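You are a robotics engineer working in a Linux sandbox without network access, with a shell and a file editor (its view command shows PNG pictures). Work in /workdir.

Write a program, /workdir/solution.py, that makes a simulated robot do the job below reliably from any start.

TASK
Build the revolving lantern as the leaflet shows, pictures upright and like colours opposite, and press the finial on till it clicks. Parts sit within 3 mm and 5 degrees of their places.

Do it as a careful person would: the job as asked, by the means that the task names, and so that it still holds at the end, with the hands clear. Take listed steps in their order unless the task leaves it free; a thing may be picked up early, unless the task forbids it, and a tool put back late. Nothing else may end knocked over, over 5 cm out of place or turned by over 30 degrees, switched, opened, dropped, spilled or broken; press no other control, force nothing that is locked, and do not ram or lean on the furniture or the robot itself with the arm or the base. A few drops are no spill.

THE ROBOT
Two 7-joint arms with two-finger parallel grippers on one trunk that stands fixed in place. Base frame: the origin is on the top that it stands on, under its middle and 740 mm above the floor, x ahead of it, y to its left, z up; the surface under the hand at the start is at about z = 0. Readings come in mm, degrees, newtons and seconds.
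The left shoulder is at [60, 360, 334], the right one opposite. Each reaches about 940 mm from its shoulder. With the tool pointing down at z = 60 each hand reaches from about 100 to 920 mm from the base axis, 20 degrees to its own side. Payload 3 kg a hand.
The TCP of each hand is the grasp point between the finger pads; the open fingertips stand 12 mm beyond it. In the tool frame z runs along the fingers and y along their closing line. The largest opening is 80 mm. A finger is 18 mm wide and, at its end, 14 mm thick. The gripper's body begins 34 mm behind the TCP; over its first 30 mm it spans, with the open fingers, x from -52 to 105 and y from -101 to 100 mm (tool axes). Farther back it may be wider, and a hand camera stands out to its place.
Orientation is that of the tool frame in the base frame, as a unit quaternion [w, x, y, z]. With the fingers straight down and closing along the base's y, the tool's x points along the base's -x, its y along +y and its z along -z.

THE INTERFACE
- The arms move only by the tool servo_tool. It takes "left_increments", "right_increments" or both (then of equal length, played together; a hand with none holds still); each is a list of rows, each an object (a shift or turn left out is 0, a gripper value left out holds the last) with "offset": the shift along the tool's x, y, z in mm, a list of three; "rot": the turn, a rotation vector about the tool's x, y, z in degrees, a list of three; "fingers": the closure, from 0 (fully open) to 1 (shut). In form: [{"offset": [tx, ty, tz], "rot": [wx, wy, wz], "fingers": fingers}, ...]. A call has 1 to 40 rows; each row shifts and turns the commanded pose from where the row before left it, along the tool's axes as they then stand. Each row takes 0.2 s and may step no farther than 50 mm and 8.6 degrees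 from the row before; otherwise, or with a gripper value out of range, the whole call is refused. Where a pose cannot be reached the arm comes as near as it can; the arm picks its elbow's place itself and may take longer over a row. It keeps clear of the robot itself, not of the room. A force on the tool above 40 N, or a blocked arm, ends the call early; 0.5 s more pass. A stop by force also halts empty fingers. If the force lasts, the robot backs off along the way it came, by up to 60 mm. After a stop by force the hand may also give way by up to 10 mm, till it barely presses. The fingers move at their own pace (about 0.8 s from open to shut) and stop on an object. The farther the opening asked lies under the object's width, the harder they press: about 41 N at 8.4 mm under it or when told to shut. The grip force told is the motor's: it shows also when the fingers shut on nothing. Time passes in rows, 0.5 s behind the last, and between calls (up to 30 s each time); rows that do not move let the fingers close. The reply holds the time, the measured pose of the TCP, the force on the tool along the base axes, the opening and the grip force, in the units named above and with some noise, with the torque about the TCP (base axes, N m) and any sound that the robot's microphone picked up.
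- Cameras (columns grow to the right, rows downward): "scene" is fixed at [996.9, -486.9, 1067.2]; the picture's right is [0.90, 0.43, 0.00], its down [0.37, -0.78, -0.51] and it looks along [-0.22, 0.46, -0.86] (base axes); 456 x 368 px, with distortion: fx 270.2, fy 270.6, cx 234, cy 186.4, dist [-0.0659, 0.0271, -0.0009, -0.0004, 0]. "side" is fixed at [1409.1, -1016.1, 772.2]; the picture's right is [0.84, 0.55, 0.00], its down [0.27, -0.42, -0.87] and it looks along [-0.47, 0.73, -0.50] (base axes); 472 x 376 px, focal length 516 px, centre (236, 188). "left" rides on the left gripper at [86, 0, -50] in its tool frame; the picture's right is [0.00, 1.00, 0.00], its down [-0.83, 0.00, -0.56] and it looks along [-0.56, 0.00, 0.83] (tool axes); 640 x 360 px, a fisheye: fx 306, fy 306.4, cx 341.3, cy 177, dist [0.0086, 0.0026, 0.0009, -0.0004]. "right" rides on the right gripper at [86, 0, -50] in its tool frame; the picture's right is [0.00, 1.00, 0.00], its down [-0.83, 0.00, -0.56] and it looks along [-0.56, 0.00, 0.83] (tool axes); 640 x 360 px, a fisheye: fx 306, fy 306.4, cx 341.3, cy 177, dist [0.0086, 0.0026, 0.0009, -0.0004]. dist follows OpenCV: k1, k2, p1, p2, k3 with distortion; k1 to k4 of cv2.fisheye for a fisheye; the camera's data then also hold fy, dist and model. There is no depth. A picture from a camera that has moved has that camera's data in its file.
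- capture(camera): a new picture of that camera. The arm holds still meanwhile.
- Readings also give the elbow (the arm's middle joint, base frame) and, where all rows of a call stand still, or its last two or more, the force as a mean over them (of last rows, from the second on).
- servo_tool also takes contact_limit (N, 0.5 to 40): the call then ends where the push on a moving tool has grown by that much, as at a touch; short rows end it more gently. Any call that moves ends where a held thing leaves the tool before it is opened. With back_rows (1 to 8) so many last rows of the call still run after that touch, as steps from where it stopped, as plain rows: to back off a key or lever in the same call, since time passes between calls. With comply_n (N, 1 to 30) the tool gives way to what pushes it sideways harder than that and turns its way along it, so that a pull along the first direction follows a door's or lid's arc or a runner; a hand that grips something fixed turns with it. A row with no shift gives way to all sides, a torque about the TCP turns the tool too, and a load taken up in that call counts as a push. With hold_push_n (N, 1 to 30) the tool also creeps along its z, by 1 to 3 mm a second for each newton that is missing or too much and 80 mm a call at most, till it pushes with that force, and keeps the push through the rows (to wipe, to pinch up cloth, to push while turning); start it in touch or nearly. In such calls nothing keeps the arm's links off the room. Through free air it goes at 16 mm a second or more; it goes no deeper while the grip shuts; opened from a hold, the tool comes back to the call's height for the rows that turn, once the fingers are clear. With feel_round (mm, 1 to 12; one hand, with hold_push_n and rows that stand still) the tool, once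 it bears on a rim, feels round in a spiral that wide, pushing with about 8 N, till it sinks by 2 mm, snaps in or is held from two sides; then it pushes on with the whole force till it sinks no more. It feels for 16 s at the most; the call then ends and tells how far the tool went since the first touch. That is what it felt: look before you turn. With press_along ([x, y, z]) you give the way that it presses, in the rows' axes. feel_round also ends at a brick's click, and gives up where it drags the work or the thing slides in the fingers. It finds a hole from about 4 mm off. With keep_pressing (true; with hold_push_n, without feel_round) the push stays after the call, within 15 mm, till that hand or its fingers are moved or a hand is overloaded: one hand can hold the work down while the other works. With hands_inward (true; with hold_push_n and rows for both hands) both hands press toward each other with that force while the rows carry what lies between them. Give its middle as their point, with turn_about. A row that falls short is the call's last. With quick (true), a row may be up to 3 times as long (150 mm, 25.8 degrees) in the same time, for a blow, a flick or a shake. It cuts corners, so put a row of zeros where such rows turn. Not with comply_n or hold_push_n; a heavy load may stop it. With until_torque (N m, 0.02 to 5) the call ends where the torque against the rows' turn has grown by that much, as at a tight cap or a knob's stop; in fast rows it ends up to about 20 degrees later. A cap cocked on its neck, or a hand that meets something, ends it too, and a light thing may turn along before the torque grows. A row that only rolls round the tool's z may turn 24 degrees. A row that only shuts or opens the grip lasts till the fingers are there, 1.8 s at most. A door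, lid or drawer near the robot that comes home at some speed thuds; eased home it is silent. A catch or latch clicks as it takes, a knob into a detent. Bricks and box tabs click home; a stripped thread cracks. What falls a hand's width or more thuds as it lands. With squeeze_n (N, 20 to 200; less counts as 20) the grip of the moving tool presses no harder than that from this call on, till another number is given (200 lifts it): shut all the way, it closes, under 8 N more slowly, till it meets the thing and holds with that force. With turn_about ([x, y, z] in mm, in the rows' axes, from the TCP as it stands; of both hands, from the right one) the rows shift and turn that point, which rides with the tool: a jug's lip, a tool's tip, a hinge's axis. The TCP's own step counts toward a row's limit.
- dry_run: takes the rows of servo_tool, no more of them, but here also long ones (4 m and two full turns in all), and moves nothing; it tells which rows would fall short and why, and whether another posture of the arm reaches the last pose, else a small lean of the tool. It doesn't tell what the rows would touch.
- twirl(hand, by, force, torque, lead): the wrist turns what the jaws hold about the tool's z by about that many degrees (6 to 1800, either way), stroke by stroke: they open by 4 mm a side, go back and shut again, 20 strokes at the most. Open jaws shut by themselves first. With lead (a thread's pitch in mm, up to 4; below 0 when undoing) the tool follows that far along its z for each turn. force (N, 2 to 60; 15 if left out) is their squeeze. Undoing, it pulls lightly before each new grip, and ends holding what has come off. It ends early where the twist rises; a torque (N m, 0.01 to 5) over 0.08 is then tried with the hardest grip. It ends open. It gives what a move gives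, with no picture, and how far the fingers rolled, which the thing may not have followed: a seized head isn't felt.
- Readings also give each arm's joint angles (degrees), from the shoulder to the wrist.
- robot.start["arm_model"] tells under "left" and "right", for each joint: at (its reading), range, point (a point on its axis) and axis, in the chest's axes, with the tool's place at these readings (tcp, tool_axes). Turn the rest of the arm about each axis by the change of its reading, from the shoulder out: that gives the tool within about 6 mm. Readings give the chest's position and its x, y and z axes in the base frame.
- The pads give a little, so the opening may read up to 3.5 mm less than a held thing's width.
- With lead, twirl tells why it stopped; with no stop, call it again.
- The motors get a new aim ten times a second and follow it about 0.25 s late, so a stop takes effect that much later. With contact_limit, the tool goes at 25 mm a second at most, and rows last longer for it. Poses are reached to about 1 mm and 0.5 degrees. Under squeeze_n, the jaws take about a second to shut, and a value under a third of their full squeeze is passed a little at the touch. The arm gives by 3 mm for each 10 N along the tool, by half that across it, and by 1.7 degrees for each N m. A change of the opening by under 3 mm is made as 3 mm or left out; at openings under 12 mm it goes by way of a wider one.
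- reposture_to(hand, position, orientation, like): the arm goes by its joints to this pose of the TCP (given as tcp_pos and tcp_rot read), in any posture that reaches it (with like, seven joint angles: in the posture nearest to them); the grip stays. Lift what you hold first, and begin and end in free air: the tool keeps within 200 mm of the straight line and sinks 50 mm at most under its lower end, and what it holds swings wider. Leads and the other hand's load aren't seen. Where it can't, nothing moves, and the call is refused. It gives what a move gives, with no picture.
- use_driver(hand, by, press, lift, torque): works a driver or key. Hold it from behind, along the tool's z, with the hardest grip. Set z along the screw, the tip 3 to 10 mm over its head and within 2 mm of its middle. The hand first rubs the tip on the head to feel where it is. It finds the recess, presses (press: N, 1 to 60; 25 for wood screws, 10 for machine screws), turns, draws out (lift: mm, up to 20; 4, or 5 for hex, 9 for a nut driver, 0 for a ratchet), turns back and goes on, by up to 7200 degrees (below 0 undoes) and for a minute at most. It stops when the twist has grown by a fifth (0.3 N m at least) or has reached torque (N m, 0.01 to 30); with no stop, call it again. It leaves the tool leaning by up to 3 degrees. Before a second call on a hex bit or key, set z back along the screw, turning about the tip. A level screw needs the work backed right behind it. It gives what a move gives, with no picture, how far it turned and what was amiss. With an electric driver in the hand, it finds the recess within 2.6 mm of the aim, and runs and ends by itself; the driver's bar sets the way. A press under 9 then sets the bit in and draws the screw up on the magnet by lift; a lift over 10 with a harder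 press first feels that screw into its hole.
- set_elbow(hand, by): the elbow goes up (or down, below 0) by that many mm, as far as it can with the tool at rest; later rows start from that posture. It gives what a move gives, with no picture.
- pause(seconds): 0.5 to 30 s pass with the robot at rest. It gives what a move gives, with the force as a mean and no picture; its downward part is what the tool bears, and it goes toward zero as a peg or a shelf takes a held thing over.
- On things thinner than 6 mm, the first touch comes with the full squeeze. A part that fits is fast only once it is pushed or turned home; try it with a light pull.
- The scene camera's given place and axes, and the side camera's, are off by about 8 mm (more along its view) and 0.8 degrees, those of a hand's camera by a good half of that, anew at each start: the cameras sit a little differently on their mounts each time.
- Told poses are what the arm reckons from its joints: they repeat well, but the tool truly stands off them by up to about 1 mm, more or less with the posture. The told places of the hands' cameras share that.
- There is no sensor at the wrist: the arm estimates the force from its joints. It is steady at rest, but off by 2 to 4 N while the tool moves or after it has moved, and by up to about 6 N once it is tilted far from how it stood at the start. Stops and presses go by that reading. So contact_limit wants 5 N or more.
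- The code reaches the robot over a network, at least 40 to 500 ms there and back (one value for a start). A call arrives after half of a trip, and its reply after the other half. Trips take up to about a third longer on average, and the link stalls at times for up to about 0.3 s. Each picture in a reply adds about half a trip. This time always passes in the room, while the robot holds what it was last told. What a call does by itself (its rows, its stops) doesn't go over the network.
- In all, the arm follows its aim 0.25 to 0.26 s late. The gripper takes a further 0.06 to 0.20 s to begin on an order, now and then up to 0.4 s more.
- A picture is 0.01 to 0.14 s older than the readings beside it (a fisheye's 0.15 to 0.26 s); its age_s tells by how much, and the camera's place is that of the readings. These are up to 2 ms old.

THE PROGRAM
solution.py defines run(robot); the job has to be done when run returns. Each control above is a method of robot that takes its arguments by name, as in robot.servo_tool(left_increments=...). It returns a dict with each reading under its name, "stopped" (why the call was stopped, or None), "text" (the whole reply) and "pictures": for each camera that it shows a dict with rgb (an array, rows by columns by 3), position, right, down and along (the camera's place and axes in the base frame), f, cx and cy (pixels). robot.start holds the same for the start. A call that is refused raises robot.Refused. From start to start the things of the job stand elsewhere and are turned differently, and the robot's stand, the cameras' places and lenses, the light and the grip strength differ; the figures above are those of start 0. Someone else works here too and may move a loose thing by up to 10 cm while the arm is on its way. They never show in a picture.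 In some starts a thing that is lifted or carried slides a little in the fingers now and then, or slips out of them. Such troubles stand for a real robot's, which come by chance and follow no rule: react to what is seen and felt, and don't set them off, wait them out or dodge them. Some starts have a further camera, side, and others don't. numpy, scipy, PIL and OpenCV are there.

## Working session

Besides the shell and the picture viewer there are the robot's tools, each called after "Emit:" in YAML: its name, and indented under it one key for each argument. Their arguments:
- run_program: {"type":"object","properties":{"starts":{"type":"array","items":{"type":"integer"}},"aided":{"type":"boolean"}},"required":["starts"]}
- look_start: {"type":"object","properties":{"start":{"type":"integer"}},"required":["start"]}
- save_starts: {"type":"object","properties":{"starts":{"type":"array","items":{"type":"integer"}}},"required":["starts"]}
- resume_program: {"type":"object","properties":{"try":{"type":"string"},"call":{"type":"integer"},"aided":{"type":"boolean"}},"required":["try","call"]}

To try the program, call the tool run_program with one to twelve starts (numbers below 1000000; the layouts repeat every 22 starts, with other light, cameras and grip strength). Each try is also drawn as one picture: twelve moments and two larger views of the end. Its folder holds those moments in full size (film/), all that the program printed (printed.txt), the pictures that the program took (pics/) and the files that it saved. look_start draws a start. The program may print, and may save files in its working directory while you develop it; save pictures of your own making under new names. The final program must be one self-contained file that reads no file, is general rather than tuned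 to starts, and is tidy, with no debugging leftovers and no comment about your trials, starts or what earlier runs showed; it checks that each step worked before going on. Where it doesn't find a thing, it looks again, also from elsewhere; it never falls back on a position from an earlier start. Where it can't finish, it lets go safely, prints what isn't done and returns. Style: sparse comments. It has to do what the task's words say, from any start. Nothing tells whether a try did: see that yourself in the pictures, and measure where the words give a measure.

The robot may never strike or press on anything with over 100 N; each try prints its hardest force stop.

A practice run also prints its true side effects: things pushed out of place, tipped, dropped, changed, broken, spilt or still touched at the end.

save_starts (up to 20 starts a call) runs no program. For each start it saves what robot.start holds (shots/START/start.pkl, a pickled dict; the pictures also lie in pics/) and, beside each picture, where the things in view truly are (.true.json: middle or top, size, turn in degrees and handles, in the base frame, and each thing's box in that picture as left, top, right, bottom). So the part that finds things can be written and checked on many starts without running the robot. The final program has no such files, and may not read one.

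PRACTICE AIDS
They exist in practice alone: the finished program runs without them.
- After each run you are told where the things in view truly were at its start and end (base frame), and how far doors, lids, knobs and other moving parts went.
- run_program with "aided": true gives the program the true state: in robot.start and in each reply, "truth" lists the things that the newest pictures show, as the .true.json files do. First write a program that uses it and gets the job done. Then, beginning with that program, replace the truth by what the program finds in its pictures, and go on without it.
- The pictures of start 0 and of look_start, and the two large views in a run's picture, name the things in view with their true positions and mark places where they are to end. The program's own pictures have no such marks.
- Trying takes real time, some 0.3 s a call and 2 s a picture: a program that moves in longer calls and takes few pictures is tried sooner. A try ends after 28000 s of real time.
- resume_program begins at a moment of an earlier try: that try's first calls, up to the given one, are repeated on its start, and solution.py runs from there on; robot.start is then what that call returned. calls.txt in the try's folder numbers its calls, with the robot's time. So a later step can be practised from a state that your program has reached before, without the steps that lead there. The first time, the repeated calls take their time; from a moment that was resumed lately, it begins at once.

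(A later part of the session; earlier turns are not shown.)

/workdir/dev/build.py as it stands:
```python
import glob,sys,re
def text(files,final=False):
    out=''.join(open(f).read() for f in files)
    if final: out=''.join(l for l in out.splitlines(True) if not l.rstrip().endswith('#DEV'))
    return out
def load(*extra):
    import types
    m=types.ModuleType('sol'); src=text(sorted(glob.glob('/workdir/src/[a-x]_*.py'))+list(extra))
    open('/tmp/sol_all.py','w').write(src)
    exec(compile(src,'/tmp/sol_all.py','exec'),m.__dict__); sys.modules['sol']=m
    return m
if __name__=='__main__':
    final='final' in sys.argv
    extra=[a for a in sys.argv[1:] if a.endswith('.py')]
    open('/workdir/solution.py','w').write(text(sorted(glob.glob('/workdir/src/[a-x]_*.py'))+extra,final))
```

```bash
cd /workdir; cat src/j_build.py
```

```text
# ---------------------------------------------------------------- how each part is handled

def grips(tips, tilts, along=(0,), aside=(0,)):
    """Grips from above that bring the fingertips down to the given height."""
    return np.array([tool_pose((x, y, tips + 12 * np.cos(np.radians(t)) + 9 * abs(np.sin(np.radians(t)))), 0, t)
                     for t, x, y in grid(tilts, along, aside)])


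def turns(count):
    return np.array([pose(yaw=a) for a in np.arange(count) * 360 / count])


def lying_grip(yaw, tilt):
    """A grip on the lying finial from any side."""
    middle = pose(6.6 * abs(np.sin(np.radians(yaw))), yaw=yaw)
    back = (1.5 + 9 * abs(np.sin(np.radians(tilt))) - 9.5) / np.cos(np.radians(tilt)) + 12
    return inv(FINIAL_REST) @ middle @ tool_pose((0, 0, 9.5), 0, tilt) @ pose(z=-back)


# turns: how often a grip repeats around the part; width: between the pads; opening: on the way to it;
# entry: length of the way into its seat; support: what it is built on; seats: its places there.
Handling = namedtuple('Handling', 'grips turns width opening entry support seats')
ROUND = 24
HANDLING = {
    'light': Handling(grips(6.5, range(-50, 51, 10)), ROUND, 40, 56, 4, 'base', [pose(z=18)]),
    'spindle': Handling(grips(58, range(-30, 31, 5)), ROUND, 6, 26, 12, 'light', [pose(z=6)]),
    'drum': Handling(grips(57, range(-40, 41, 10)), ROUND, 14, 34, 54, 'light', [pose(z=33)]),
    'post': Handling(grips(98, range(-50, 51, 5)), 4, 16, 30, 11, 'base', [pose(x, y, 7) for x, y in CORNERS]),
    'panel': Handling(grips(88, range(-30, 31, 5), (-25, 0, 25)), 2, 4, 15, 121, 'base', turns(4) @ pose(0, 53, 18)),
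    'frame': Handling(grips(1.5, range(-30, 31, 10), aside=(-53.15, 53.15)), 4, 33.5, 52, 11, 'base', [pose(z=128)]),
    'roof': Handling(grips(37, range(-50, 51, 10)), 4, 26, 46, 8, 'frame', [pose(z=4)]),
    'finial': Handling(np.array([tool_pose((0, 0, 13), 0, s * t) @ pose(z=-6) for t in range(65, 86, 5)
                                 for s in (-1, 1)]), ROUND, 21, 42, 8, 'roof', [pose(z=53)]),
}
LYING_SIDES = np.vstack([grid(grid((0, 180), range(-30, 31, 15)).sum(1), range(-40, 41, 10)),
                         grid((90, 270), range(-30, 31, 10))])
LYING_GRIPS = np.array([lying_grip(*side) for side in LYING_SIDES])
HOVER = 60.
MEETING = np.array([500., 0., 480.])
# Where to try next if a part stands on the rim of its seat.
PECKS = np.vstack([[(0, 0), (0, 0)], circle(1.3, 4)[[0, 2, 1, 3]], circle(2.3, 8)[[1, 5, 3, 7, 0, 4, 2, 6]]])

# Tool poses whose camera looks at the origin from all sides, and the boxes by which a hand hides things.
LOOKOUTS = np.array([pose(yaw=side) @ tool_pose(apply(pose(pitch=rise), (-far, 0, 0)), pan, 90 - rise, 180) @ inv(CAMERA)
                     for side, rise, far, pan in grid(range(0, 360, 15), (20, 30, 40, 50), (270, 340, 420), (-30, 0, 30))])
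PALM = [box(30, 101, -115, -34), box(35, 22, -95, -42, 75)]

Grasp = namedtuple('Grasp', 'hand name grip start')


def level(T):
    return pose(*T[:3, 3], yaw_of(T))


def swung(tool, point):
    """The tool turned about the wrist till it is at a point close by."""
    shift = point - tool[:3, 3]
    return moved(tool, shift) @ twist(np.r_[0, 0, 0, np.degrees(np.cross(UP, shift @ tool[:3, :3])) / TOOL_LENGTH])


def facing(seat, T, count):
    """The seat turned about its axis as near to T as the part's symmetry allows."""
    yaw = yaw_of(inv(seat) @ T)
    return seat @ pose(yaw=yaw if count == ROUND else np.round(yaw * count / 360) * 360 / count)


def refit(views, shape, T, others, pivot, tight, wide, rises=(0,)):
    """A pose near T or, if that fits clearly better, one farther off, higher or lower; and its share."""
    near = fit(views, shape, T, tight, others, pivot, (5, 3, 2))
    reaches = (14, 7, 4, 2) if len(rises) == 1 else (7, 4, 2)
    far = max((fit(views, shape, moved(T, rise * UP), wide, others, pivot, reaches) for rise in rises), key=lambda f: f[1])
    return far if far[1] > near[1] + .11 * (tight != wide) else near


# ---------------------------------------------------------------- picking and placing

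class Hands(Body):
    def call(self, control, **arguments):
        stopped = super().call(control, **arguments)
        for hand, load in self.loads.items():
            if load and self.gap(hand) < .55 * HANDLING[kind_of(load.name)].width:
                self.scene.poses[load.name], self.loads[hand] = self.held(hand), None
                raise Missing(load.name, 'slipped out of the fingers')
        return stopped

    def locate(self, hand, name):
        """Measures a part from close by, with the stand that it is in."""
        scene, view = self.scene, self.look(hand)
        whole, before = scene.carriers.get(name, name), scene.poses[name]
        T, share = scene.pinpoint(whole, [view], scene.poses[whole])
        if share < .35:
            raise Missing(whole)
        scene.move(whole, T)
        if np.linalg.norm((scene.poses[name] - before)[:3, 3]) > 9:
            raise Failed(f'the {kind_of(name)} has been shifted')
        if whole != name:
            start = T @ SEATS[whole][name] if whole in SEATS else scene.poses[name]
            T, share = scene.pinpoint(name, [view], start)
            if share < .35 and kind_of(name) == 'panel':
                raise Missing(name)
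            # Wood hardly shows against the wood of its stand.
            scene.move(name, T if share > .3 else start)

    def grasp(self, grasp):
        hand, name, grip, start = grasp
        h = HANDLING[kind_of(name)]
        self.fingers(hand, h.opening)
        self.approach(hand, start)
        self.locate(hand, name)
        T = self.scene.poses[name]
        goal, leaning = T @ grip, self.scene.carriers.get(name) == 'panel stand'
        if leaning:
            slot = self.scene.poses['panel stand'] @ SEATS['panel stand'][name]
            T = slot @ pose((inv(slot) @ T)[0, 3])
            goal = swung(T @ grip, goal[:3, 3])
        self.glide(hand, moved(goal, 28 * UP), 60)
        self.glide(hand, goal, 25, contact_limit=8)
        if np.linalg.norm((self.tool(hand) - goal)[:3, 3]) > 2.5:
            if leaning:
                # A finger that has landed on a neighbour tips it aside.
                self.fingers(hand, h.opening + 14)
            raise Missing(name, 'could not be reached')
        if leaning:
            self.glide(hand, T @ grip, 20)
            self.scene.poses[name] = T
        self.fingers(hand, 0)
        if not .55 * h.width < self.gap(hand) < h.width + (12 if name == 'finial' else 3):
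            raise Missing(name, 'was missed')

    def pick(self, grasp):
        hand, name = grasp.hand, grasp.name
        self.grasp(grasp)
        T, carrier = self.scene.poses.pop(name), self.scene.carriers.pop(name, None)
        in_hand = inv(self.tool(hand)) @ T
        in_hand[1, 3] = inv(grasp.grip)[1, 3]
        origin = level(inv(self.scene.poses[carrier]) @ T) if carrier else T
        self.loads[hand] = Load(name, in_hand, grasp.start, carrier, origin)
        self.nudge(hand, 25 * UP, 30)
        among_posts = np.linalg.norm((T - self.scene.poses['base'])[:2, 3]) < 80
        self.nudge(hand, max(HOVER - 25, HANDLING[kind_of(name)].entry * among_posts) * UP, 80)

    def release(self, hand, T, carrier=None):
        """Lets go of the part, which then is at T, and rises."""
        name, self.loads[hand] = self.loads[hand].name, None
        self.scene.poses[name] = T
        if carrier:
            self.scene.carriers[name] = carrier
        self.fingers(hand, HANDLING[kind_of(name)].opening)
        self.nudge(hand, 45 * UP, 60)

    def ease_off(self, hand):
        """The spindle may spring out of the light as the jaws open, so the palm holds it down and leaves it slowly."""
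        self.nudge(hand, -2.5 * UP, 50, gap=14)
        self.call('pause', seconds=1)
        self.nudge(hand, 7 * UP, 2)

    def set_down(self, hand, T):
        """Lowers the part from over T till it rests on the table."""
        goal = T @ inv(self.loads[hand].in_hand)
        self.glide(hand, moved(goal, 12 * UP), 50)
        self.glide(hand, moved(goal, -5 * UP), 12, contact_limit=5)
        self.release(hand, T)

    def post_witness(self, hand, seat):
        """Brings the other hand's camera to where it shows the held part and its seat from the side, if it can."""
        other, tool, kind = OTHER[hand], self.tool(hand), kind_of(self.loads[hand].name)
        now = self.joints(hand)[None]
        seated = self.arms[hand].follow(now, moved(tool, (seat - self.held(hand))[:3, 3])[None], 6)
        busy = self.bulk(hand, np.vstack([now, seated[~np.isnan(seated[:, 0])]]), 25)
        middle = tool[:3, 3] * [1, 1, .5]
        tools = moved(LOOKOUTS, middle)
        tools = tools[(tools[:, 0, 3] > 450) & ((tools[:, 1, 3] - middle[1]) * self.arms[other].side < 0)]
        scores, starts = rate(self.arms[other], tools, [0 * UP], self.gap(other), self.obstacles() + busy, self.joints(other))
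        screens = self.scene.solids() + placed(tool, PALM + finger_boxes(self.gap(hand)))
        targets = [cover(solids_of(kind, self.held(hand)))[:, :3], apply(pose(*seat[:2, 3], 20), np.c_[circle(70), [0] * 12])]
        for k in np.flatnonzero(scores):
            eye = (tools[k] @ CAMERA)[:3, 3]
            shown = [np.mean(cast(screens, eye, unit(p - eye)).min(0) > np.linalg.norm(p - eye, axis=1)) for p in targets]
            scores[k] *= np.prod(shown) * (.2 + abs(unit(middle - eye) @ tool[:3, 1])) * 300 / np.linalg.norm(middle - eye)
        for k in np.argsort(-scores)[:min(3, (scores > .05).sum())]:
            log('NOTE witness', round(scores[k], 2), (tools[k] @ CAMERA)[:3, 3] - middle)  #DEV
            try:
                self.travel(other, starts[k])
                return [other]
            except NoWay:
                continue
        return []

    def watch(self, hands, support, but=(), first=False):
        """Pictures from the hands that agree on where the lantern or a stand is; this is measured anew."""
        scene, views = self.scene, [self.look(hand, past_load=False, settle=hand == hands[0]) for hand in hands]
        whole = scene.carriers.get(support, support)
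        firm = [whole] + [n for n in scene.riders(whole) if kind_of(n) in ('post', 'frame') and n not in but]
        firm = ['roof'] if support == 'roof' else firm
        scene.move(whole, moved(scene.poses[whole], -first * scene.poses[whole][2, 3] * UP))
        start, wide = scene.poses[firm[0]], [6, 6, 1.5, .2, .2, 6]
        shape = [s for n in firm for s in placed(inv(start) @ scene.poses[n], LOOKS[kind_of(n)])]
        others, load = scene.solids(firm), self.loads[hands[0]]
        others += solids_of(load.name, self.held(hands[0])) if load else []
        for view in views[1:]:
            view.fingers, view.slack = view.fingers + views[0].fingers + placed(views[0].tool, PALM), .6
        found, share = refit(views, shape, start, others, start, wide if first else [.5, .5, .4, .1, .1, .3], wide)
        if first and share < .3:
            raise Missing(whole)
        scene.move(whole, level(found) @ inv(start) @ scene.poses[whole])
        for view in views[1:]:
            view.slack = 0.
            seen, share = fit([view], shape, found, [1.5, 1.5, 1.5, .15, .15, .15], others, reaches=(5, 3, 2))
            if share > .3:
                view.pose = found @ inv(seen) @ view.pose
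        return views

    def measure_load(self, hand, views):
        """The held part may have slid in the fingers."""
        load = self.loads[hand]
        T, _ = refit(views, LOOKS[kind_of(load.name)], self.held(hand), self.scene.solids(), self.tool(hand),
                     [.7, .4, .7, .15, .7, .15], [2.5, .4, 2.5, .15, 4, .15], range(-24, 13, 4))
        if np.abs(T - self.held(hand))[:3, 3].max() > 3: log('NOTE slid', (T - self.held(hand))[:3, 3].round(1))  #DEV
        self.loads[hand] = load._replace(in_hand=inv(self.tool(hand)) @ T)
        return solids_of(load.name, T)

    def sight(self, hands, support, first=False):
        """Measures what the held part goes on and, in the same pictures, the part itself."""
        scene, views = self.scene, self.watch(hands, support, first=first)
        load = self.measure_load(hands[0], views)
        if first and support in ('light', 'frame'):
            scene.poses[support] = fit(views, SHAPES[support], scene.poses[support], [.7, .7, .3, 0, 0, .5],
                                       scene.solids([support]) + load, reaches=(4, 2))[0]

    def insert(self, hand, support, seat):
        """Brings the held part from over its seat down into it, lets go and checks it."""
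        name, whole = self.loads[hand].name, self.scene.carriers.get(support, support)
        h, hands = HANDLING[kind_of(name)], [hand] + self.post_witness(hand, self.scene.poses[support] @ seat)

        def goal(rise, aside=(0, 0)):
            T = facing(level(self.scene.poses[support]) @ seat, self.held(hand), h.turns)
            return moved(T @ inv(self.loads[hand].in_hand), [*aside, rise])

        def short():
            return (self.tool(hand) - goal(0))[2, 3]

        def entered():
            return short() < .85 * h.entry - 1

        self.sight(hands, support, first=True)
        self.glide(hand, goal(h.entry + 9), 40)
        self.sight(hands, support)
        pushes, self.clicked = 0, False
        for attempt, aside in enumerate(PECKS):
            aside = aside * (not entered())
            self.glide(hand, goal(min(short(), h.entry) + 3, aside), 15)
            # It is to bear lightly on its seat: a light part may bounce out if it is dropped the last bit.
            if self.glide(hand, goal(-2, aside), 15, contact_limit=7):
                self.nudge(hand, -1.5 * UP, 10)
            self.sight(hands, support)
            log('   SHORT', name, short(), (self.tool(hand) - goal(0))[:2, 3])  #DEV
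            if entered() and name == 'finial':
                self.press(hand)
                pushes += 2
            elif entered() and 1.8 < short() < 12 and name != 'spindle':
                self.nudge(hand, -(short() + 8) * UP, 10, contact_limit=12)
                self.sight(hands, support)
                pushes += 1
                log('   PUSHED', name, short(), (self.tool(hand) - goal(0))[:2, 3])  #DEV
            strained = attempt < 2 and np.linalg.norm((self.tool(hand) - goal(0))[:2, 3]) > 2
            if self.clicked if name == 'finial' else short() < 2.4 and not strained:
                T = goal(0) @ self.loads[hand].in_hand
                if support == 'light' and name == 'spindle' and inv(self.loads[hand].in_hand)[2, 3] < 51:
                    self.ease_off(hand)
                self.release(hand, T, whole)
                return self.check(hands, name, support)
            if pushes > 3:
                break
        raise Failed(f'the {kind_of(name)} does not go into its place')

    def press(self, hand):
        """Presses the held part down, harder and harder, till it clicks; then takes the load off."""
        depth = 0
        while not self.clicked and depth < 24:
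            if self.nudge(hand, -3 * UP, 10, contact_limit=40):
                return
            depth += 3
            log('NOTE press', self.force(hand)[2], self.clicked)  #DEV
        self.nudge(hand, max(depth - 2, 0) * UP, 20)

    def put_back(self, hand):
        load = self.loads[hand]
        self.approach(hand, load.start)
        if load.carrier:
            self.insert(hand, load.carrier, load.origin)
        else:
            self.set_down(hand, load.origin)

    def check(self, hands, name, support):
        """Looks whether a part that was let go sits in its place; if it does not, it counts as loose again."""
        views = self.watch(hands, support, [name])
        seat = self.scene.poses[name]
        T, share = refit(views, LOOKS[kind_of(name)], seat, self.scene.solids([name]), seat,
                         [1, 1, .5, .5, .5, 1], [4, 4, 1.5, 3, 3, 4], (1, 5, 9, 13))
        off = inv(seat) @ T
        log('   CHECK', round(share, 2), off[:3, 3], lean_of(off))  #DEV
        if share < .25:
            del self.scene.carriers[name]
            raise Missing(name, 'does not show in its place')
        if name != 'finial' and (max(np.hypot(*off[:2, 3]), off[2, 3]) > 3 or lean_of(off) > 5):
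            self.scene.poses[name] = T
            del self.scene.carriers[name]
            raise Failed(f'the {kind_of(name)} does not sit right')

    def seek(self, name, hand):
        """Finds a thing anew: looks from where the hand is, then from the best points of the survey."""
        kind, scene, last = kind_of(name), self.scene, self.scene.poses[name][:3, 3]
        lost = [name] + scene.riders(name)

        def remoteness(lookout):
            eye = apply(inv(self.arms[lookout[0]].frames(lookout[1])[0, 7] @ CAMERA), last)
            return np.linalg.norm(eye)**3 / eye[2]**2

        views = [self.look(hand)]
        for hand, q in sorted([(h, self.posture(h, *v)) for h in HANDS for v in SURVEY], key=remoteness)[:6]:
            self.approach(hand, q)
            views.append(self.look(hand))
            if len(views) < 3:
                continue
            fits = [(*scene.pinpoint(name, views, seat), carrier) for carrier, seat in self.vacancies(name)]
            T, share, carrier = max(fits, key=lambda f: f[1], default=(None, 0, None))
            if share > .45:
                scene.poses[name], scene.carriers[name] = T, carrier
                return
            if kind in PROBES:
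                span = 50 * len(views)
                maps = Maps(views, scene.solids(lost), (max(last[0] - span, 440), min(last[0] + span, 960)),
                            (last[1] - span, last[1] + span))
                if scene.find(kind, views, maps) > FOUND:
                    scene.carriers.pop(name, None)
                    return
        raise Lost(f'the {kind} is nowhere to be seen')

    def vacancies(self, name):
        """The free places for a part in the lantern and in the stands, as (carrier, pose)."""
        kind, scene, places = kind_of(name), self.scene, []
        if kind in HANDLING and scene.carriers.get(HANDLING[kind].support, HANDLING[kind].support) == 'base':
            places += [('base', level(scene.poses[HANDLING[kind].support]) @ seat) for seat in HANDLING[kind].seats]
        places += [(stand, scene.poses[stand] @ seats[name]) for stand, seats in SEATS.items() if name in seats]
        taken = [T for other, T in scene.poses.items() if kind_of(other) == kind and other != name]
        return [(c, T) for c, T in places if all(np.linalg.norm((T - other)[:3, 3]) > 20 for other in taken)]
```

```bash
cd /workdir; cat src/k_builder.py src/l_run.py; cat dev/hooks.py dev/x3.py dev/ev.sh
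```

```text
# ---------------------------------------------------------------- choosing what to do

Reach = namedtuple('Reach', 'scores grips starts')
Plan = namedtuple('Plan', 'score grasp seat start hope')
GOOD = .1
STAND_PLAY = 41.


def merit(plans):
    return np.prod([plan.score + .01 * plan.hope for plan in plans])


def outlook(kind):
    """Upright grips on the middle are best; a camera that leans over the fingers sees less of what they hold."""
    lean, aside = HANDLING[kind].grips[:, 0, 2:].T
    sight = np.exp(-(lean / np.where(lean > 0, .6, 1.1))**2 - (aside / 50)**2)
    return .3 + .7 * sight / sight.max()


def slides(balls, shift, others, room):
    """Whether balls can be moved by shift while they keep that much room, or as much as they have now."""
    path = balls + np.linspace(0, 1, int(np.linalg.norm(shift) / 8) + 2)[:, None, None] * np.r_[shift, 0]
    gaps = clearances(others, path, 20).min(1)
    return gaps.min() > min(room, gaps[0] - .5)


class Planner(Hands):
    def __init__(self, robot):
        super().__init__(robot)
        self.homes, self.yellow = {}, set()
        self.unlucky = []

    def parts(self, kind):
        return sorted(name for name in self.scene.poses if kind_of(name) == kind)

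    def waiting(self, kind):
        return [name for name in self.parts(kind) if self.scene.carriers.get(name) != 'base']

    def finished(self, shift=0.):
        """The scene as it will be when only the finial is left, with the base shifted by so much."""
        scene = self.scene.copy()
        scene.move('base', moved(scene.poses['base'], shift))
        for kind, h in list(HANDLING.items())[:-1]:
            scene.poses.update(zip(self.parts(kind), level(scene.poses[h.support]) @ np.array(h.seats)))
        return scene

    def reach(self, hand, kind, poses, ways, solids, grips=None):
        """For a part at each pose and each grip: the score, the grip turned as is best, and the joints to start in."""
        h = HANDLING[kind]
        turned = turns(h.turns) @ h.grips[:, None] if grips is None else grips[:, None]
        tools = np.asarray(poses)[:, None, None] @ turned
        shape = tools.shape[:3]
        ways = [np.broadcast_to(np.reshape(way, (-1, 1, 1, 3)), shape + (3,)).reshape(-1, 3) for way in ways]
        scores, starts = rate(self.arms[hand], tools.reshape(-1, 4, 4), ways, h.opening, solids, self.joints(hand))
        for side, q in self.unlucky:
            scores *= 1 - .7 * (side == hand) * np.exp(-dot(starts - q, starts - q) / .3)
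        at = (*np.indices(shape[:2]), scores.reshape(shape).argmax(2))
        return Reach(scores.reshape(shape)[at], turned[at[1:]], starts.reshape(shape + (7,))[at])

    def seatings(self, kind, scene):
        h = HANDLING[kind]
        seats = level(scene.poses[h.support]) @ np.array(h.seats)
        return [self.reach(hand, kind, seats, [(h.entry + 30) * UP], self.obstacles(scene=scene)) for hand in HANDS]

    def plans(self, name, poses, scene, seatings, but=()):
        """The best plan for a part from each of the poses to each of its seats."""
        kind = kind_of(name)
        picks = [self.reach(hand, kind, poses, [HOVER * UP], self.obstacles([name, *but], scene)) for hand in HANDS]
        scores = np.stack([pick.scores[:, None] * place.scores for pick, place in zip(picks, seatings)], 2)
        scores *= outlook(kind)

        def best(i, seat):
            a, k = np.unravel_index(scores[i, seat].argmax(), scores.shape[2:])
            grasp = Grasp(HANDS[a], name, picks[a].grips[i, k], picks[a].starts[i, k])
            # It counts for a little if one end at least is within reach of a hand.
            hope = (max(r.scores[i].max() for r in picks) + .1) * (max(r.scores[seat].max() for r in seatings) + .1)
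            return Plan(scores[i, seat, a, k], grasp, seat, seatings[a].starts[seat, k], hope)

        return [[best(i, seat) for seat in range(scores.shape[1])] for i in range(len(poses))]

    def prospects(self, name, poses, scene):
        plans = self.plans(name, poses, scene, self.seatings(kind_of(name), scene))
        return np.array([row[0].score for row in plans])

    def assign(self, kind, scene, seatings, but=()):
        """Shares the free seats out among the waiting parts of a kind, with like colours opposite."""
        h, names = HANDLING[kind], self.waiting(kind)
        seats = (scene.poses[h.support] @ np.array(h.seats))[:, :3, 3]
        taken = {name: np.linalg.norm(seats - scene.poses[name][:3, 3], axis=1).argmin()
                 for name in self.parts(kind) if name not in names}
        table = [self.plans(name, [scene.poses[name]], scene, seatings, but)[0] for name in names]
        orders = itertools.permutations(set(range(len(seats))) - set(taken.values()))
        if kind == 'panel':
            orders = [order for order in orders if len({(seat + (name in self.yellow)) % 2 for name, seat in
                                                        [*taken.items(), *zip(names, order)]}) == 1]
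        return max(([row[seat] for row, seat in zip(table, order)] for order in orders), key=merit)

    def most_urgent(self, kind, plans):
        """The hardest of the good plans goes first, unless it gets easier once other parts are out of its way."""
        if max(plan.score for plan in plans) < GOOD:
            return max(plans, key=lambda plan: plan.score)
        alone = self.assign(kind, self.scene, self.seatings(kind, self.scene), self.waiting(kind))
        return min([(a.score**3 / plan.score**2, plan) for a, plan in zip(alone, plans) if plan.score >= GOOD],
                   key=lambda option: option[0])[1]

    def shifts(self, whole, kind):
        """What it would do for the parts of a kind to slide a stand or the base this way or that."""
        scene, movers = self.scene, [whole] + self.scene.riders(whole)
        T, seatings = scene.poses[whole], self.seatings(kind, scene)
        empty = [stand for stand in SEATS if not scene.riders(stand)]
        balls = cover([s for name in movers for s in solids_of(name, scene.poses[name])])
        # A panel would slide along its slot.
        steps = grid([0], range(-80, 81, 8), [0]) if whole == 'panel stand' else grid(*[range(-72, 73, 18)] * 2, [0])
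        for shift in steps @ T[:3, :3].T:
            if (np.linalg.norm((T - self.homes[whole])[:2, 3] + shift[:2]) < STAND_PLAY
                    and slides(balls, shift, scene.solids(movers + empty) + self.clutter, 4)):
                trial = scene.copy()
                trial.move(whole, moved(T, shift))
                plans = self.assign(kind, trial, self.seatings(kind, trial) if whole == 'base' else seatings)
                bump = 1 if slides(balls, shift, scene.solids(movers), 4) else .2
                yield merit(plans) * bump * np.exp(-np.linalg.norm(shift) / 100), whole, shift

    def handle(self, names, shift):
        """The best grasp on one of the parts by which to drag what they stand in, with its score."""
        scene, kind, best = self.scene, kind_of(names[0]), (0, None)
        h, whole = HANDLING[kind], scene.carriers[names[0]]
        movers = [whole] + scene.riders(whole)
        middle = np.mean([scene.poses[name][:3, 3] for name in movers], 0)
        for hand, name, counter in itertools.product(HANDS, names, (1, 0) if kind == 'post' else (0,)):
            at, ways = [scene.poses[name]], [HOVER * UP, shift, shift + HOVER * UP]
            # A post is best turned as far as its hole allows, against the way that the whole would swing.
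            swing = np.clip(np.cross(at[0][:3, 3] - middle, unit(shift))[2], -12, 12) * (kind == 'post')
            every = (pose(yaw=-swing * counter) @ turns(h.turns)[:, None] @ h.grips).reshape(-1, 4, 4)
            free = self.reach(hand, kind, at, ways[:1], self.obstacles([name]), every)
            pull = self.reach(hand, kind, at, ways, self.obstacles(movers), every)
            scores = np.minimum(free.scores, pull.scores)[0] * np.tile(outlook(kind), h.turns)
            scores /= 1 + (swing * (1 - counter) / 8)**2
            k = scores.argmax()
            if scores[k] > best[0]:
                best = scores[k], Grasp(hand, name, every[k], pull.starts[0, k])
        return best

    def holds_on_finial(self, poses, scene):
        """For each hand, the ways to take the lying finial from any side; held by its ends it may squirt out."""
        across = .15 + .85 * np.cos(np.radians(LYING_SIDES[:, 0]))**2
        found = [self.reach(hand, 'finial', poses, [HOVER * UP], self.obstacles(['finial'], scene), LYING_GRIPS)
                 for hand in HANDS]
        return [(reach, reach.scores * across) for reach in found]

    def finial_in_reach(self, poses, scene):
        return np.max([scores.max(1) for _, scores in self.holds_on_finial(poses, scene)], 0)

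    def strokes(self, name, worth):
        """Pushes that take a part to a better place: what each is worth, where the post starts, and its way."""
        T, others, found = self.scene.poses[name], self.scene.solids([name]) + self.clutter, []
        balls = cover(solids_of(name, T))
        middle = balls[0, :3] if name == 'finial' else T[:3, 3]
        for heading in range(0, 360, 15):
            along = pose(yaw=heading)[:3, 0]
            back = ((middle - balls[:, :3]) @ along + balls[:, 3]).max() + 13
            start = pose(*(middle - back * along)[:2], 2.5, heading)
            post = cover(solids_of('post', start))
            for length in (20, 35, 55, 80, 110):
                shift, way = length * along, (length + 5) * along
                if not (middle[0] + shift[0] < max(middle[0], 880) and clearances(others, post).min() > 4
                        and slides(balls, shift, others, 8) and slides(post, way, others, 4)):
                    break
                found.append((moved(T, shift), np.exp(-length / 100), start, way))
        if not found:
            raise Failed(f'the {name} is hemmed in')
        ends, shortness, starts, ways = (np.array(x) for x in zip(*found))
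        values = worth(ends)
        return values * (values > GOOD) * shortness, starts, ways

    def sweeps(self, hand, strokes):
        values, starts, ways = strokes
        reach = self.reach(hand, 'post', starts, [HOVER * UP, ways, ways + HOVER * UP], self.obstacles())
        return reach._replace(scores=reach.scores * values[:, None])


# ---------------------------------------------------------------- building

class Builder(Planner):
    def pull(self, grasp, shift):
        hand, whole = grasp.hand, self.scene.carriers[grasp.name]
        self.grasp(grasp)
        before = self.tool(hand)
        self.nudge(hand, shift, 20, contact_limit=10)
        self.scene.move(whole, moved(self.scene.poses[whole], (self.tool(hand) - before)[:3, 3] * [1, 1, 0]))
        self.fingers(hand, HANDLING[kind_of(grasp.name)].opening)
        self.nudge(hand, HOVER * UP, 60)
        self.locate(hand, grasp.name)

    def drag(self, kind, plans):
        """Slides a stand or the base a little, by a part in it, so that more parts of the kind can be built in."""
        options = [option for whole in (kind + ' stand', 'base') for option in self.shifts(whole, kind)]
        for value, whole, shift in sorted(options, key=lambda option: -option[0]):
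            if value < 2 * merit(plans):
                break
            names = [name for name in self.scene.riders(whole) if kind_of(name) == ('post' if whole == 'base' else kind)]
            score, grasp = self.handle(names, shift) if names else (0, None)
            if score > GOOD:
                log('DRAG', whole, grasp.name, grasp.hand, shift.round(), round(value, 3), round(merit(plans), 3), round(score, 2))  #DEV
                if whole == 'base' and self.bring_out_finial(shift):
                    return True
                self.pull(grasp, shift)
                if whole == 'base':
                    # A second grip sets the post square again.
                    self.pull(self.handle([grasp.name], 0 * UP)[1] or grasp, 0 * UP)
                return True
        return False

    def rake(self, name, worth):
        """Pushes a low part that the hands cannot get at, with a post, to a place of more worth."""
        posts = [post for post in self.parts('post') if len(self.waiting('panel')) == 4]
        strokes, options = self.strokes(name, worth), [(0, None, None)]
        for hand in HANDS:
            sweeps = self.sweeps(hand, strokes).scores.max(0)
            for post in posts:
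                pick = self.reach(hand, 'post', [self.scene.poses[post]], [HOVER * UP], self.obstacles([post]))
                scores = sweeps * pick.scores[0] * outlook('post')
                k = scores.argmax()
                options.append((scores[k], k, Grasp(hand, post, pick.grips[0, k], pick.starts[0, k])))
        score, k, grasp = max(options, key=lambda option: option[0])
        log('RAKE', name, score, grasp and grasp[:2], k)  #DEV
        if score < .01:
            return False
        hand = grasp.hand
        self.pick(grasp)
        for _ in range(4):
            sweeps = self.sweeps(hand, strokes)
            i = sweeps.scores[:, k].argmax()
            if not sweeps.scores[i, k]:
                break
            start = strokes[1][i] @ sweeps.grips[i, k]
            log('STROKE', strokes[0][i], sweeps.scores[i, k], strokes[1][i][:3, 3], strokes[2][i])  #DEV
            self.approach(hand, sweeps.starts[i, k])
            self.glide(hand, start, 25, contact_limit=6)
            self.nudge(hand, strokes[2][i], 15, contact_limit=8)
            self.nudge(hand, -3 * unit(strokes[2][i]), 15)
            self.nudge(hand, HOVER * UP, 60)
            self.scene.move(name, moved(self.scene.poses[name], strokes[2][i] - 5 * unit(strokes[2][i])))
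            self.seek(name, hand)
            if worth([self.scene.poses[name]])[0] > GOOD:
                break
            strokes = self.strokes(name, worth)
        self.put_back(hand)
        return True

    def regrip(self, hand):
        """Takes the spindle deeper, down to the palm, while the other hand holds it by its collar."""
        other, load, arm = OTHER[hand], self.loads[hand], self.arms[hand]
        tilt = np.degrees(np.arcsin(load.in_hand[0, 2]))
        self.fingers(other, 36)
        self.travel(hand, self.posture(hand, MEETING, -90, tilt, 0))
        self.travel(other, self.posture(other, MEETING - 140 * UP, 90, 95, 180))
        self.measure_load(hand, [self.look(hand, past_load=False)])
        T = self.held(hand) @ pose(yaw=-yaw_of(self.held(hand)) - 90 * arm.side)
        self.glide(other, T @ tool_pose((0, 0, 17), 0, 95, 180), 25, contact_limit=8)
        self.fingers(other, 0)
        log('NOTE helper', self.gap(other), self.force(other), self.force(hand))  #DEV
        if 11 < self.gap(other) < 17:
            self.fingers(hand, 20)
            self.glide(hand, T @ tool_pose((0, 0, 56), 0), 25, contact_limit=8)
            self.nudge(hand, -18 * T[:3, 2], 5, contact_limit=5)
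            self.fingers(hand, 0)
            log('NOTE deep', (inv(T) @ self.tool(hand))[:3, 3], self.force(other), self.force(hand))  #DEV
            self.loads[hand] = load._replace(in_hand=inv(self.tool(hand)) @ T)
        self.fingers(other, 36)
        self.nudge(other, -80 * UP, 60)
        self.park(other)
        seat, grip = level(self.scene.poses['light']) @ HANDLING['spindle'].seats[0], inv(self.loads[hand].in_hand)
        reach = self.reach(hand, 'spindle', [seat], [42 * UP], self.obstacles(), turns(ROUND) @ grip)
        log('NOTE onward', reach.scores.max().round(2))  #DEV
        if not reach.scores.any():
            raise Failed('the light is out of reach')
        return reach.starts[0, reach.scores.argmax()]

    def carry_finial(self, finished):
        """Lays the finial down where and how it can be taken for the last step."""
        T = self.scene.poses['finial']
        taken = self.scene.solids(['finial']) + self.clutter + solids_of('frame', self.homes['frame'])
        spots = grid(range(550, 851, 30), range(-450, 451, 30), [10], [0])
        spots = spots[clearances(taken, spots) > 48]
        poses = np.array([pose(x, y) @ turn @ FINIAL_REST for x, y, _, _ in spots for turn in turns(ROUND)])
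        values = self.prospects('finial', poses, finished).reshape(len(spots), ROUND)
        values = np.prod([np.roll(values, k, 1) for k in (-1, 0, 1)], 0).ravel()**(1 / 3)
        # Failing that, it goes where the other hand can take it over.
        shared = [self.reach(hand, 'finial', poses, [HOVER * UP], self.obstacles(['finial'], finished),
                             np.array([lying_grip(0, 0), lying_grip(180, 0)])).scores.max(1) for hand in HANDS]
        values = np.maximum(values, .3 * np.min(shared, 0) + .002)
        options = [(0, None, None, None)]
        for hand, (pick, scores) in zip(HANDS, self.holds_on_finial([T], self.scene)):
            ks = np.argsort(-scores[0])[:min(16, (scores > 0).sum())]
            if len(ks):
                put = self.reach(hand, 'finial', poses, [HOVER * UP], self.obstacles(['finial']), LYING_GRIPS[ks])
                total = values[:, None] * put.scores * scores[0, ks]**2
                i, j = np.unravel_index(total.argmax(), total.shape)
                grasp = Grasp(hand, 'finial', LYING_GRIPS[ks[j]], pick.starts[0, ks[j]])
                options.append((total[i, j], grasp, poses[i], put.starts[i, j]))
                log('   carry option', hand, LYING_SIDES[ks[j]], scores[0, ks[j]], put.scores[i, j], values[i], poses[i][:2, 3], yaw_of(poses[i] @ inv(FINIAL_REST)))  #DEV
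        score, grasp, spot, start = max(options, key=lambda option: option[0])
        if not score:
            return False
        self.pick(grasp)
        self.travel(grasp.hand, start)
        self.set_down(grasp.hand, spot)
        self.find_finial(grasp.hand)
        return True

    def find_finial(self, hand):
        """The finial may roll or turn as it is let go."""
        view, (x, y) = self.look(hand), self.scene.poses['finial'][:2, 3]
        maps = Maps([view], self.scene.solids(['finial']), (x - 70, x + 70), (y - 70, y + 70))
        if self.scene.find('finial', [view], maps) <= FOUND:
            raise Missing('finial')

    def bring_out_finial(self, shift=0.):
        """Fetches the finial early if it would be hard to get at once the lantern stands."""
        def now_and_later():
            return [self.finial_in_reach([self.scene.poses['finial']], scene)[0]
                    for scene in (self.scene, self.finished(shift))]

        if max(now_and_later()) < 2.5 * GOOD:
            self.rake('finial', lambda poses: self.finial_in_reach(poses, self.scene) / 2.5)
        now, later = now_and_later()
        log('FINIAL', round(now, 2), round(later, 2))  #DEV
        return later < min(.6, .75 * now) and self.carry_finial(self.finished(shift))

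    def make_room(self, kind, plans):
        if kind in ('post', 'panel'):
            return self.drag(kind, plans)
        if kind == 'finial':
            return self.carry_finial(self.scene)
        return kind in LOOSE and self.rake(kind, lambda poses: self.prospects(kind, poses, self.scene))

    def add(self, kind):
        """Builds in one part of that kind, after making room if need be."""
        for tries_left in (4, 3, 2, 1, 0):
            self.scene.straighten()
            plans = self.assign(kind, self.scene, self.seatings(kind, self.scene))
            log('PLANS', [(p.grasp.name, p.grasp.hand[0], p.seat, round(float(p.score), 2)) for p in plans])  #DEV
            if min(p.score for p in plans) > (GOOD if kind == 'light' else 2.5 * GOOD) or not tries_left or not self.make_room(kind, plans):
                break
        plan = self.most_urgent(kind, plans)
        hand, h = plan.grasp.hand, HANDLING[kind]
        if not plan.score:
            raise Failed(f'the {kind} is out of reach')
        log('JOB', plan.grasp.name, hand, plan.seat, round(plan.score, 2), 'tilt', round(np.degrees(np.arcsin(-inv(plan.grasp.grip)[0, 2]))))  #DEV
        self.pick(plan.grasp)
        self.travel(hand, self.regrip(hand) if kind == 'spindle' else plan.start)
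        self.insert(hand, h.support, h.seats[plan.seat])

    def recover(self, trouble):
        """Frees the hands, and looks for what went missing."""
        low = min(HANDS, key=lambda hand: self.tool(hand)[2, 3])
        if not self.loads[low]:
            self.fingers(low, min(self.gap(low) + 12, 80))
        self.nudge(low, np.clip(260 - self.tool(low)[2, 3], 0, 50) * UP, 40)
        if isinstance(trouble, Missing):
            self.seek(trouble.name, low)
            self.homes[trouble.name] = self.scene.poses[trouble.name]
        for hand in HANDS:
            if self.loads[hand]:
                self.put_back(hand)

    def persist(self, action, *arguments):
        trouble, self.unlucky = None, []
        for _ in range(6):
            try:
                if trouble:
                    self.recover(trouble)
                if action == self.add and not self.waiting(*arguments):
                    return
                return action(*arguments)
            except Lost:
                raise
            except Failed as failure:
                log('TROUBLE', failure)  #DEV
                trouble = failure
                self.unlucky += self.aims.items()
        raise trouble

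    def begin(self):
        views = self.get_bearings()
        self.homes = dict(self.scene.poses)
        self.yellow = set(sorted(self.parts('panel'), key=lambda panel: self.scene.yellowness(panel, views))[2:])

    def build(self):
        for kind in HANDLING:
            if kind != 'finial' and self.waiting(kind):
                self.persist(self.bring_out_finial)
            while self.waiting(kind):
                self.persist(self.add, kind)
                checkpoint(self, f'{kind}{len(self.waiting(kind))}')  #DEV

    def withdraw(self):
        """Sets down what the hands still hold, and takes them out of the way."""
        for hand in HANDS:
            for action in (self.put_back, self.lower, self.park):
                try:
                    if self.loads[hand] or action == self.park:
                        action(hand)
                except Failed as failure:
                    print(failure)

    def lower(self, hand):
        self.nudge(hand, -self.tool(hand)[2, 3] * UP, 25, contact_limit=6)
        self.release(hand, self.held(hand))


def run(robot):
    builder = Builder(robot)
    try:
        builder.begin()
        builder.build()
        print('The lantern is built.')
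    except Failed as failure:
        left = [kind for kind in HANDLING if builder.waiting(kind) or not builder.parts(kind)]
        print(f'Not finished, since {failure}. Not built in: {", ".join(left)}.')
    finally:
        builder.withdraw()


import pickle, time, traceback, base64, zlib
np.set_printoptions(precision=2, suppress=True, linewidth=200)
VIEWS, FITS, NCALL, LAST = [], [], [0], [0]
def log(*a): print(*a, file=open('log.txt', 'a'))
def v6(T): return np.r_[T[:3, 3], rotvec(T[:3, :3])]
_call = Body.call
KNOWN = set()
def call(self, control, **kw):
    r = _call(self, control, **kw); NCALL[0] += 1; LAST[0] = NCALL[0]
    h = kw.get('hand') or ('left' if 'left_increments' in kw else 'right' if 'right_increments' in kw else getattr(self, 'lasthand', 'right'))
    self.lasthand = h
    o = {k: v for k, v in kw.items() if k not in ('hand', 'position', 'orientation', 'like', 'left_increments', 'right_increments', 'seconds')}
    extra = {k: v for k, v in self.state.items() if not k.startswith(('left_', 'right_', 'chest')) and 'joints allow' not in k and not k.startswith('stopped') and k not in ('time_s', 'text', 'stopped', 'pictures', 'truth', 'stops so far')}
    log(f"  [{NCALL[0]} {self.state['time_s']}] {control[:5]} {h[0]} {o or ''} p{self.tool(h)[:3,3]} F{self.force(h)} M{np.array(self.state[h+'_moment'])} g{self.gap(h)} {(r or '')[:75]} {('EXTRA ' + str(extra)) if extra else ''}")
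    if 'like' in kw and np.abs(np.array(kw['like']) - self.state[h + '_joint angles']).max() > 6: log('NOTE posture', (np.array(kw['like']) - self.state[h + '_joint angles']).round())
    print(NCALL[0], self.state['text'], file=open('text.txt', 'a'))
    return r
Body.call = call
_look = Body.look
def look(self, hand, *a, **k):
    v = _look(self, hand, *a, **k); NCALL[0] += 1; v.index = len(VIEWS); VIEWS.append(v); log(f'  view {v.index} {hand}'); return v
Body.look = look
_fit = fit
def fit(views, shape, T, spread, others, pivot=None, *a, **k):
    kind = ([n for n, s in [*SHAPES.items(), *LOOKS.items()] if s is shape] + ['lantern'])[0]
    X, share = _fit(views, shape, T, spread, others, pivot, *a, **k)
    if len(views) < 10 and all(hasattr(v, 'index') for v in views) and (kind != 'leaflet'):
        P = T if pivot is None else pivot
        FITS.append(([v.index for v in views], kind, T, X, share, others, spread, pivot, [tuple(s) for s in shape]))
        log(f'  fit {len(FITS)-1} {kind} v{[v.index for v in views]} share {share:.2f} d{v6(inv(P) @ X @ inv(T) @ P)} at {X[:3,3]} yaw {yaw_of(X):.1f} lean {lean_of(X):.1f}')
    return X, share
def checkpoint(self, tag):
    d = {k: v for k, v in self.__dict__.items() if k not in ('robot', 'state', 'arms', 'scene')}
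    d['loads'] = {h: l and tuple(l) for h, l in self.loads.items()}; d['clutter'] = [tuple(c) for c in self.clutter]
    pickle.dump((d, self.scene.__dict__, LAST[0]), open(f'cp_{tag}.pkl', 'wb')); log(f'== {tag} call {LAST[0]} t {self.state["time_s"]}')
def restore(self, blob):
    d, sc, NCALL[0] = pickle.loads(zlib.decompress(base64.b64decode(blob)))
    self.__dict__.update(d); self.scene.__dict__.update(sc); self.loads = {h: l and Load(*l) for h, l in d['loads'].items()}
    self.clutter = [Solid(*c) for c in self.clutter]
def dump():
    vs = [dict({k: x for k, x in v.__dict__.items() if k not in ('maps', 'image', 'fingers')}, fingers=[tuple(s) for s in v.fingers], grey=np.median((v.rgb / (v.image + 1e-6)).reshape(-1, 3)[::7], 0)) for v in VIEWS]
    fs = [f[:5] + ([tuple(s) for s in f[5]],) + f[6:] for f in FITS]
    pickle.dump((vs, fs), open('fits.pkl', 'wb'))
_begin, _run = Builder.begin, run
def begin(self):
    if 'BLOB' in globals(): restore(self, BLOB)
    else:
        _begin(self); checkpoint(self, 'survey')
        log('SCENE', {n: (T[:3, 3].round(1).tolist(), round(yaw_of(T), 1)) for n, T in self.scene.poses.items()}, self.yellow)
Builder.begin = begin
def run(robot):
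    try: _run(robot)
    except Exception:
        log(traceback.format_exc()); print('EXC', traceback.format_exc()[-300:])
    dump()
#!/bin/bash
# events of runs, compact
for r in "$@"; do echo "#### $r"; python - "$r" <<'PY'
import sys,re
out=[]
for i,l in enumerate(open(f'/workdir/runs/{sys.argv[1]}/log.txt'),1):
    w=l.split()
    if not w: continue
    if w[0]=='JOB': out.append(f'\n{i}:{w[1]} {w[2][0]}{w[3]} s{w[4]} t{w[6]}')
    elif w[0]=='SHORT': out.append(f'S{float(w[2]):.1f}')
    elif w[0]=='CHECK': out.append('C'+w[1]+re.sub(r'\s+',' ',l[l.index('['):l.index(']')+1]))
    elif w[0]=='NOTE' and w[1] in('witness','refused'): out.append(w[1][0]+w[2])
    elif w[0]=='PUSHED': out.append(f'P{float(w[2]):.1f}')
    elif w[0] in('TROUBLE','DRAG','RAKE','STROKE','Traceback','NOTE'): out.append(f'<{i}:'+' '.join(w)[:75]+'>')
    elif w[0]=='ROUTE' and w[2]!='25': out.append(f'[m{w[2]}/{w[3]}]')
    elif w[0]=='carry': out.append(f'<{i}:carry>')
    elif 'EXTRA' in l and 'stopped in' not in l: out.append(f'<{i}:'+l.split('EXTRA')[1].strip()[:60]+'>')
print(' '.join(out))
PY
done
```

```bash
cd /workdir; python dev/build.py dev/hooks.py dev/x3.py; tail -8 solution.py
```

```text
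        _begin(self); checkpoint(self, 'survey')
        log('SCENE', {n: (T[:3, 3].round(1).tolist(), round(yaw_of(T), 1)) for n, T in self.scene.poses.items()}, self.yellow)
Builder.begin = begin
def run(robot):
    try: _run(robot)
    except Exception:
        log(traceback.format_exc()); print('EXC', traceback.format_exc()[-300:])
    dump()
```

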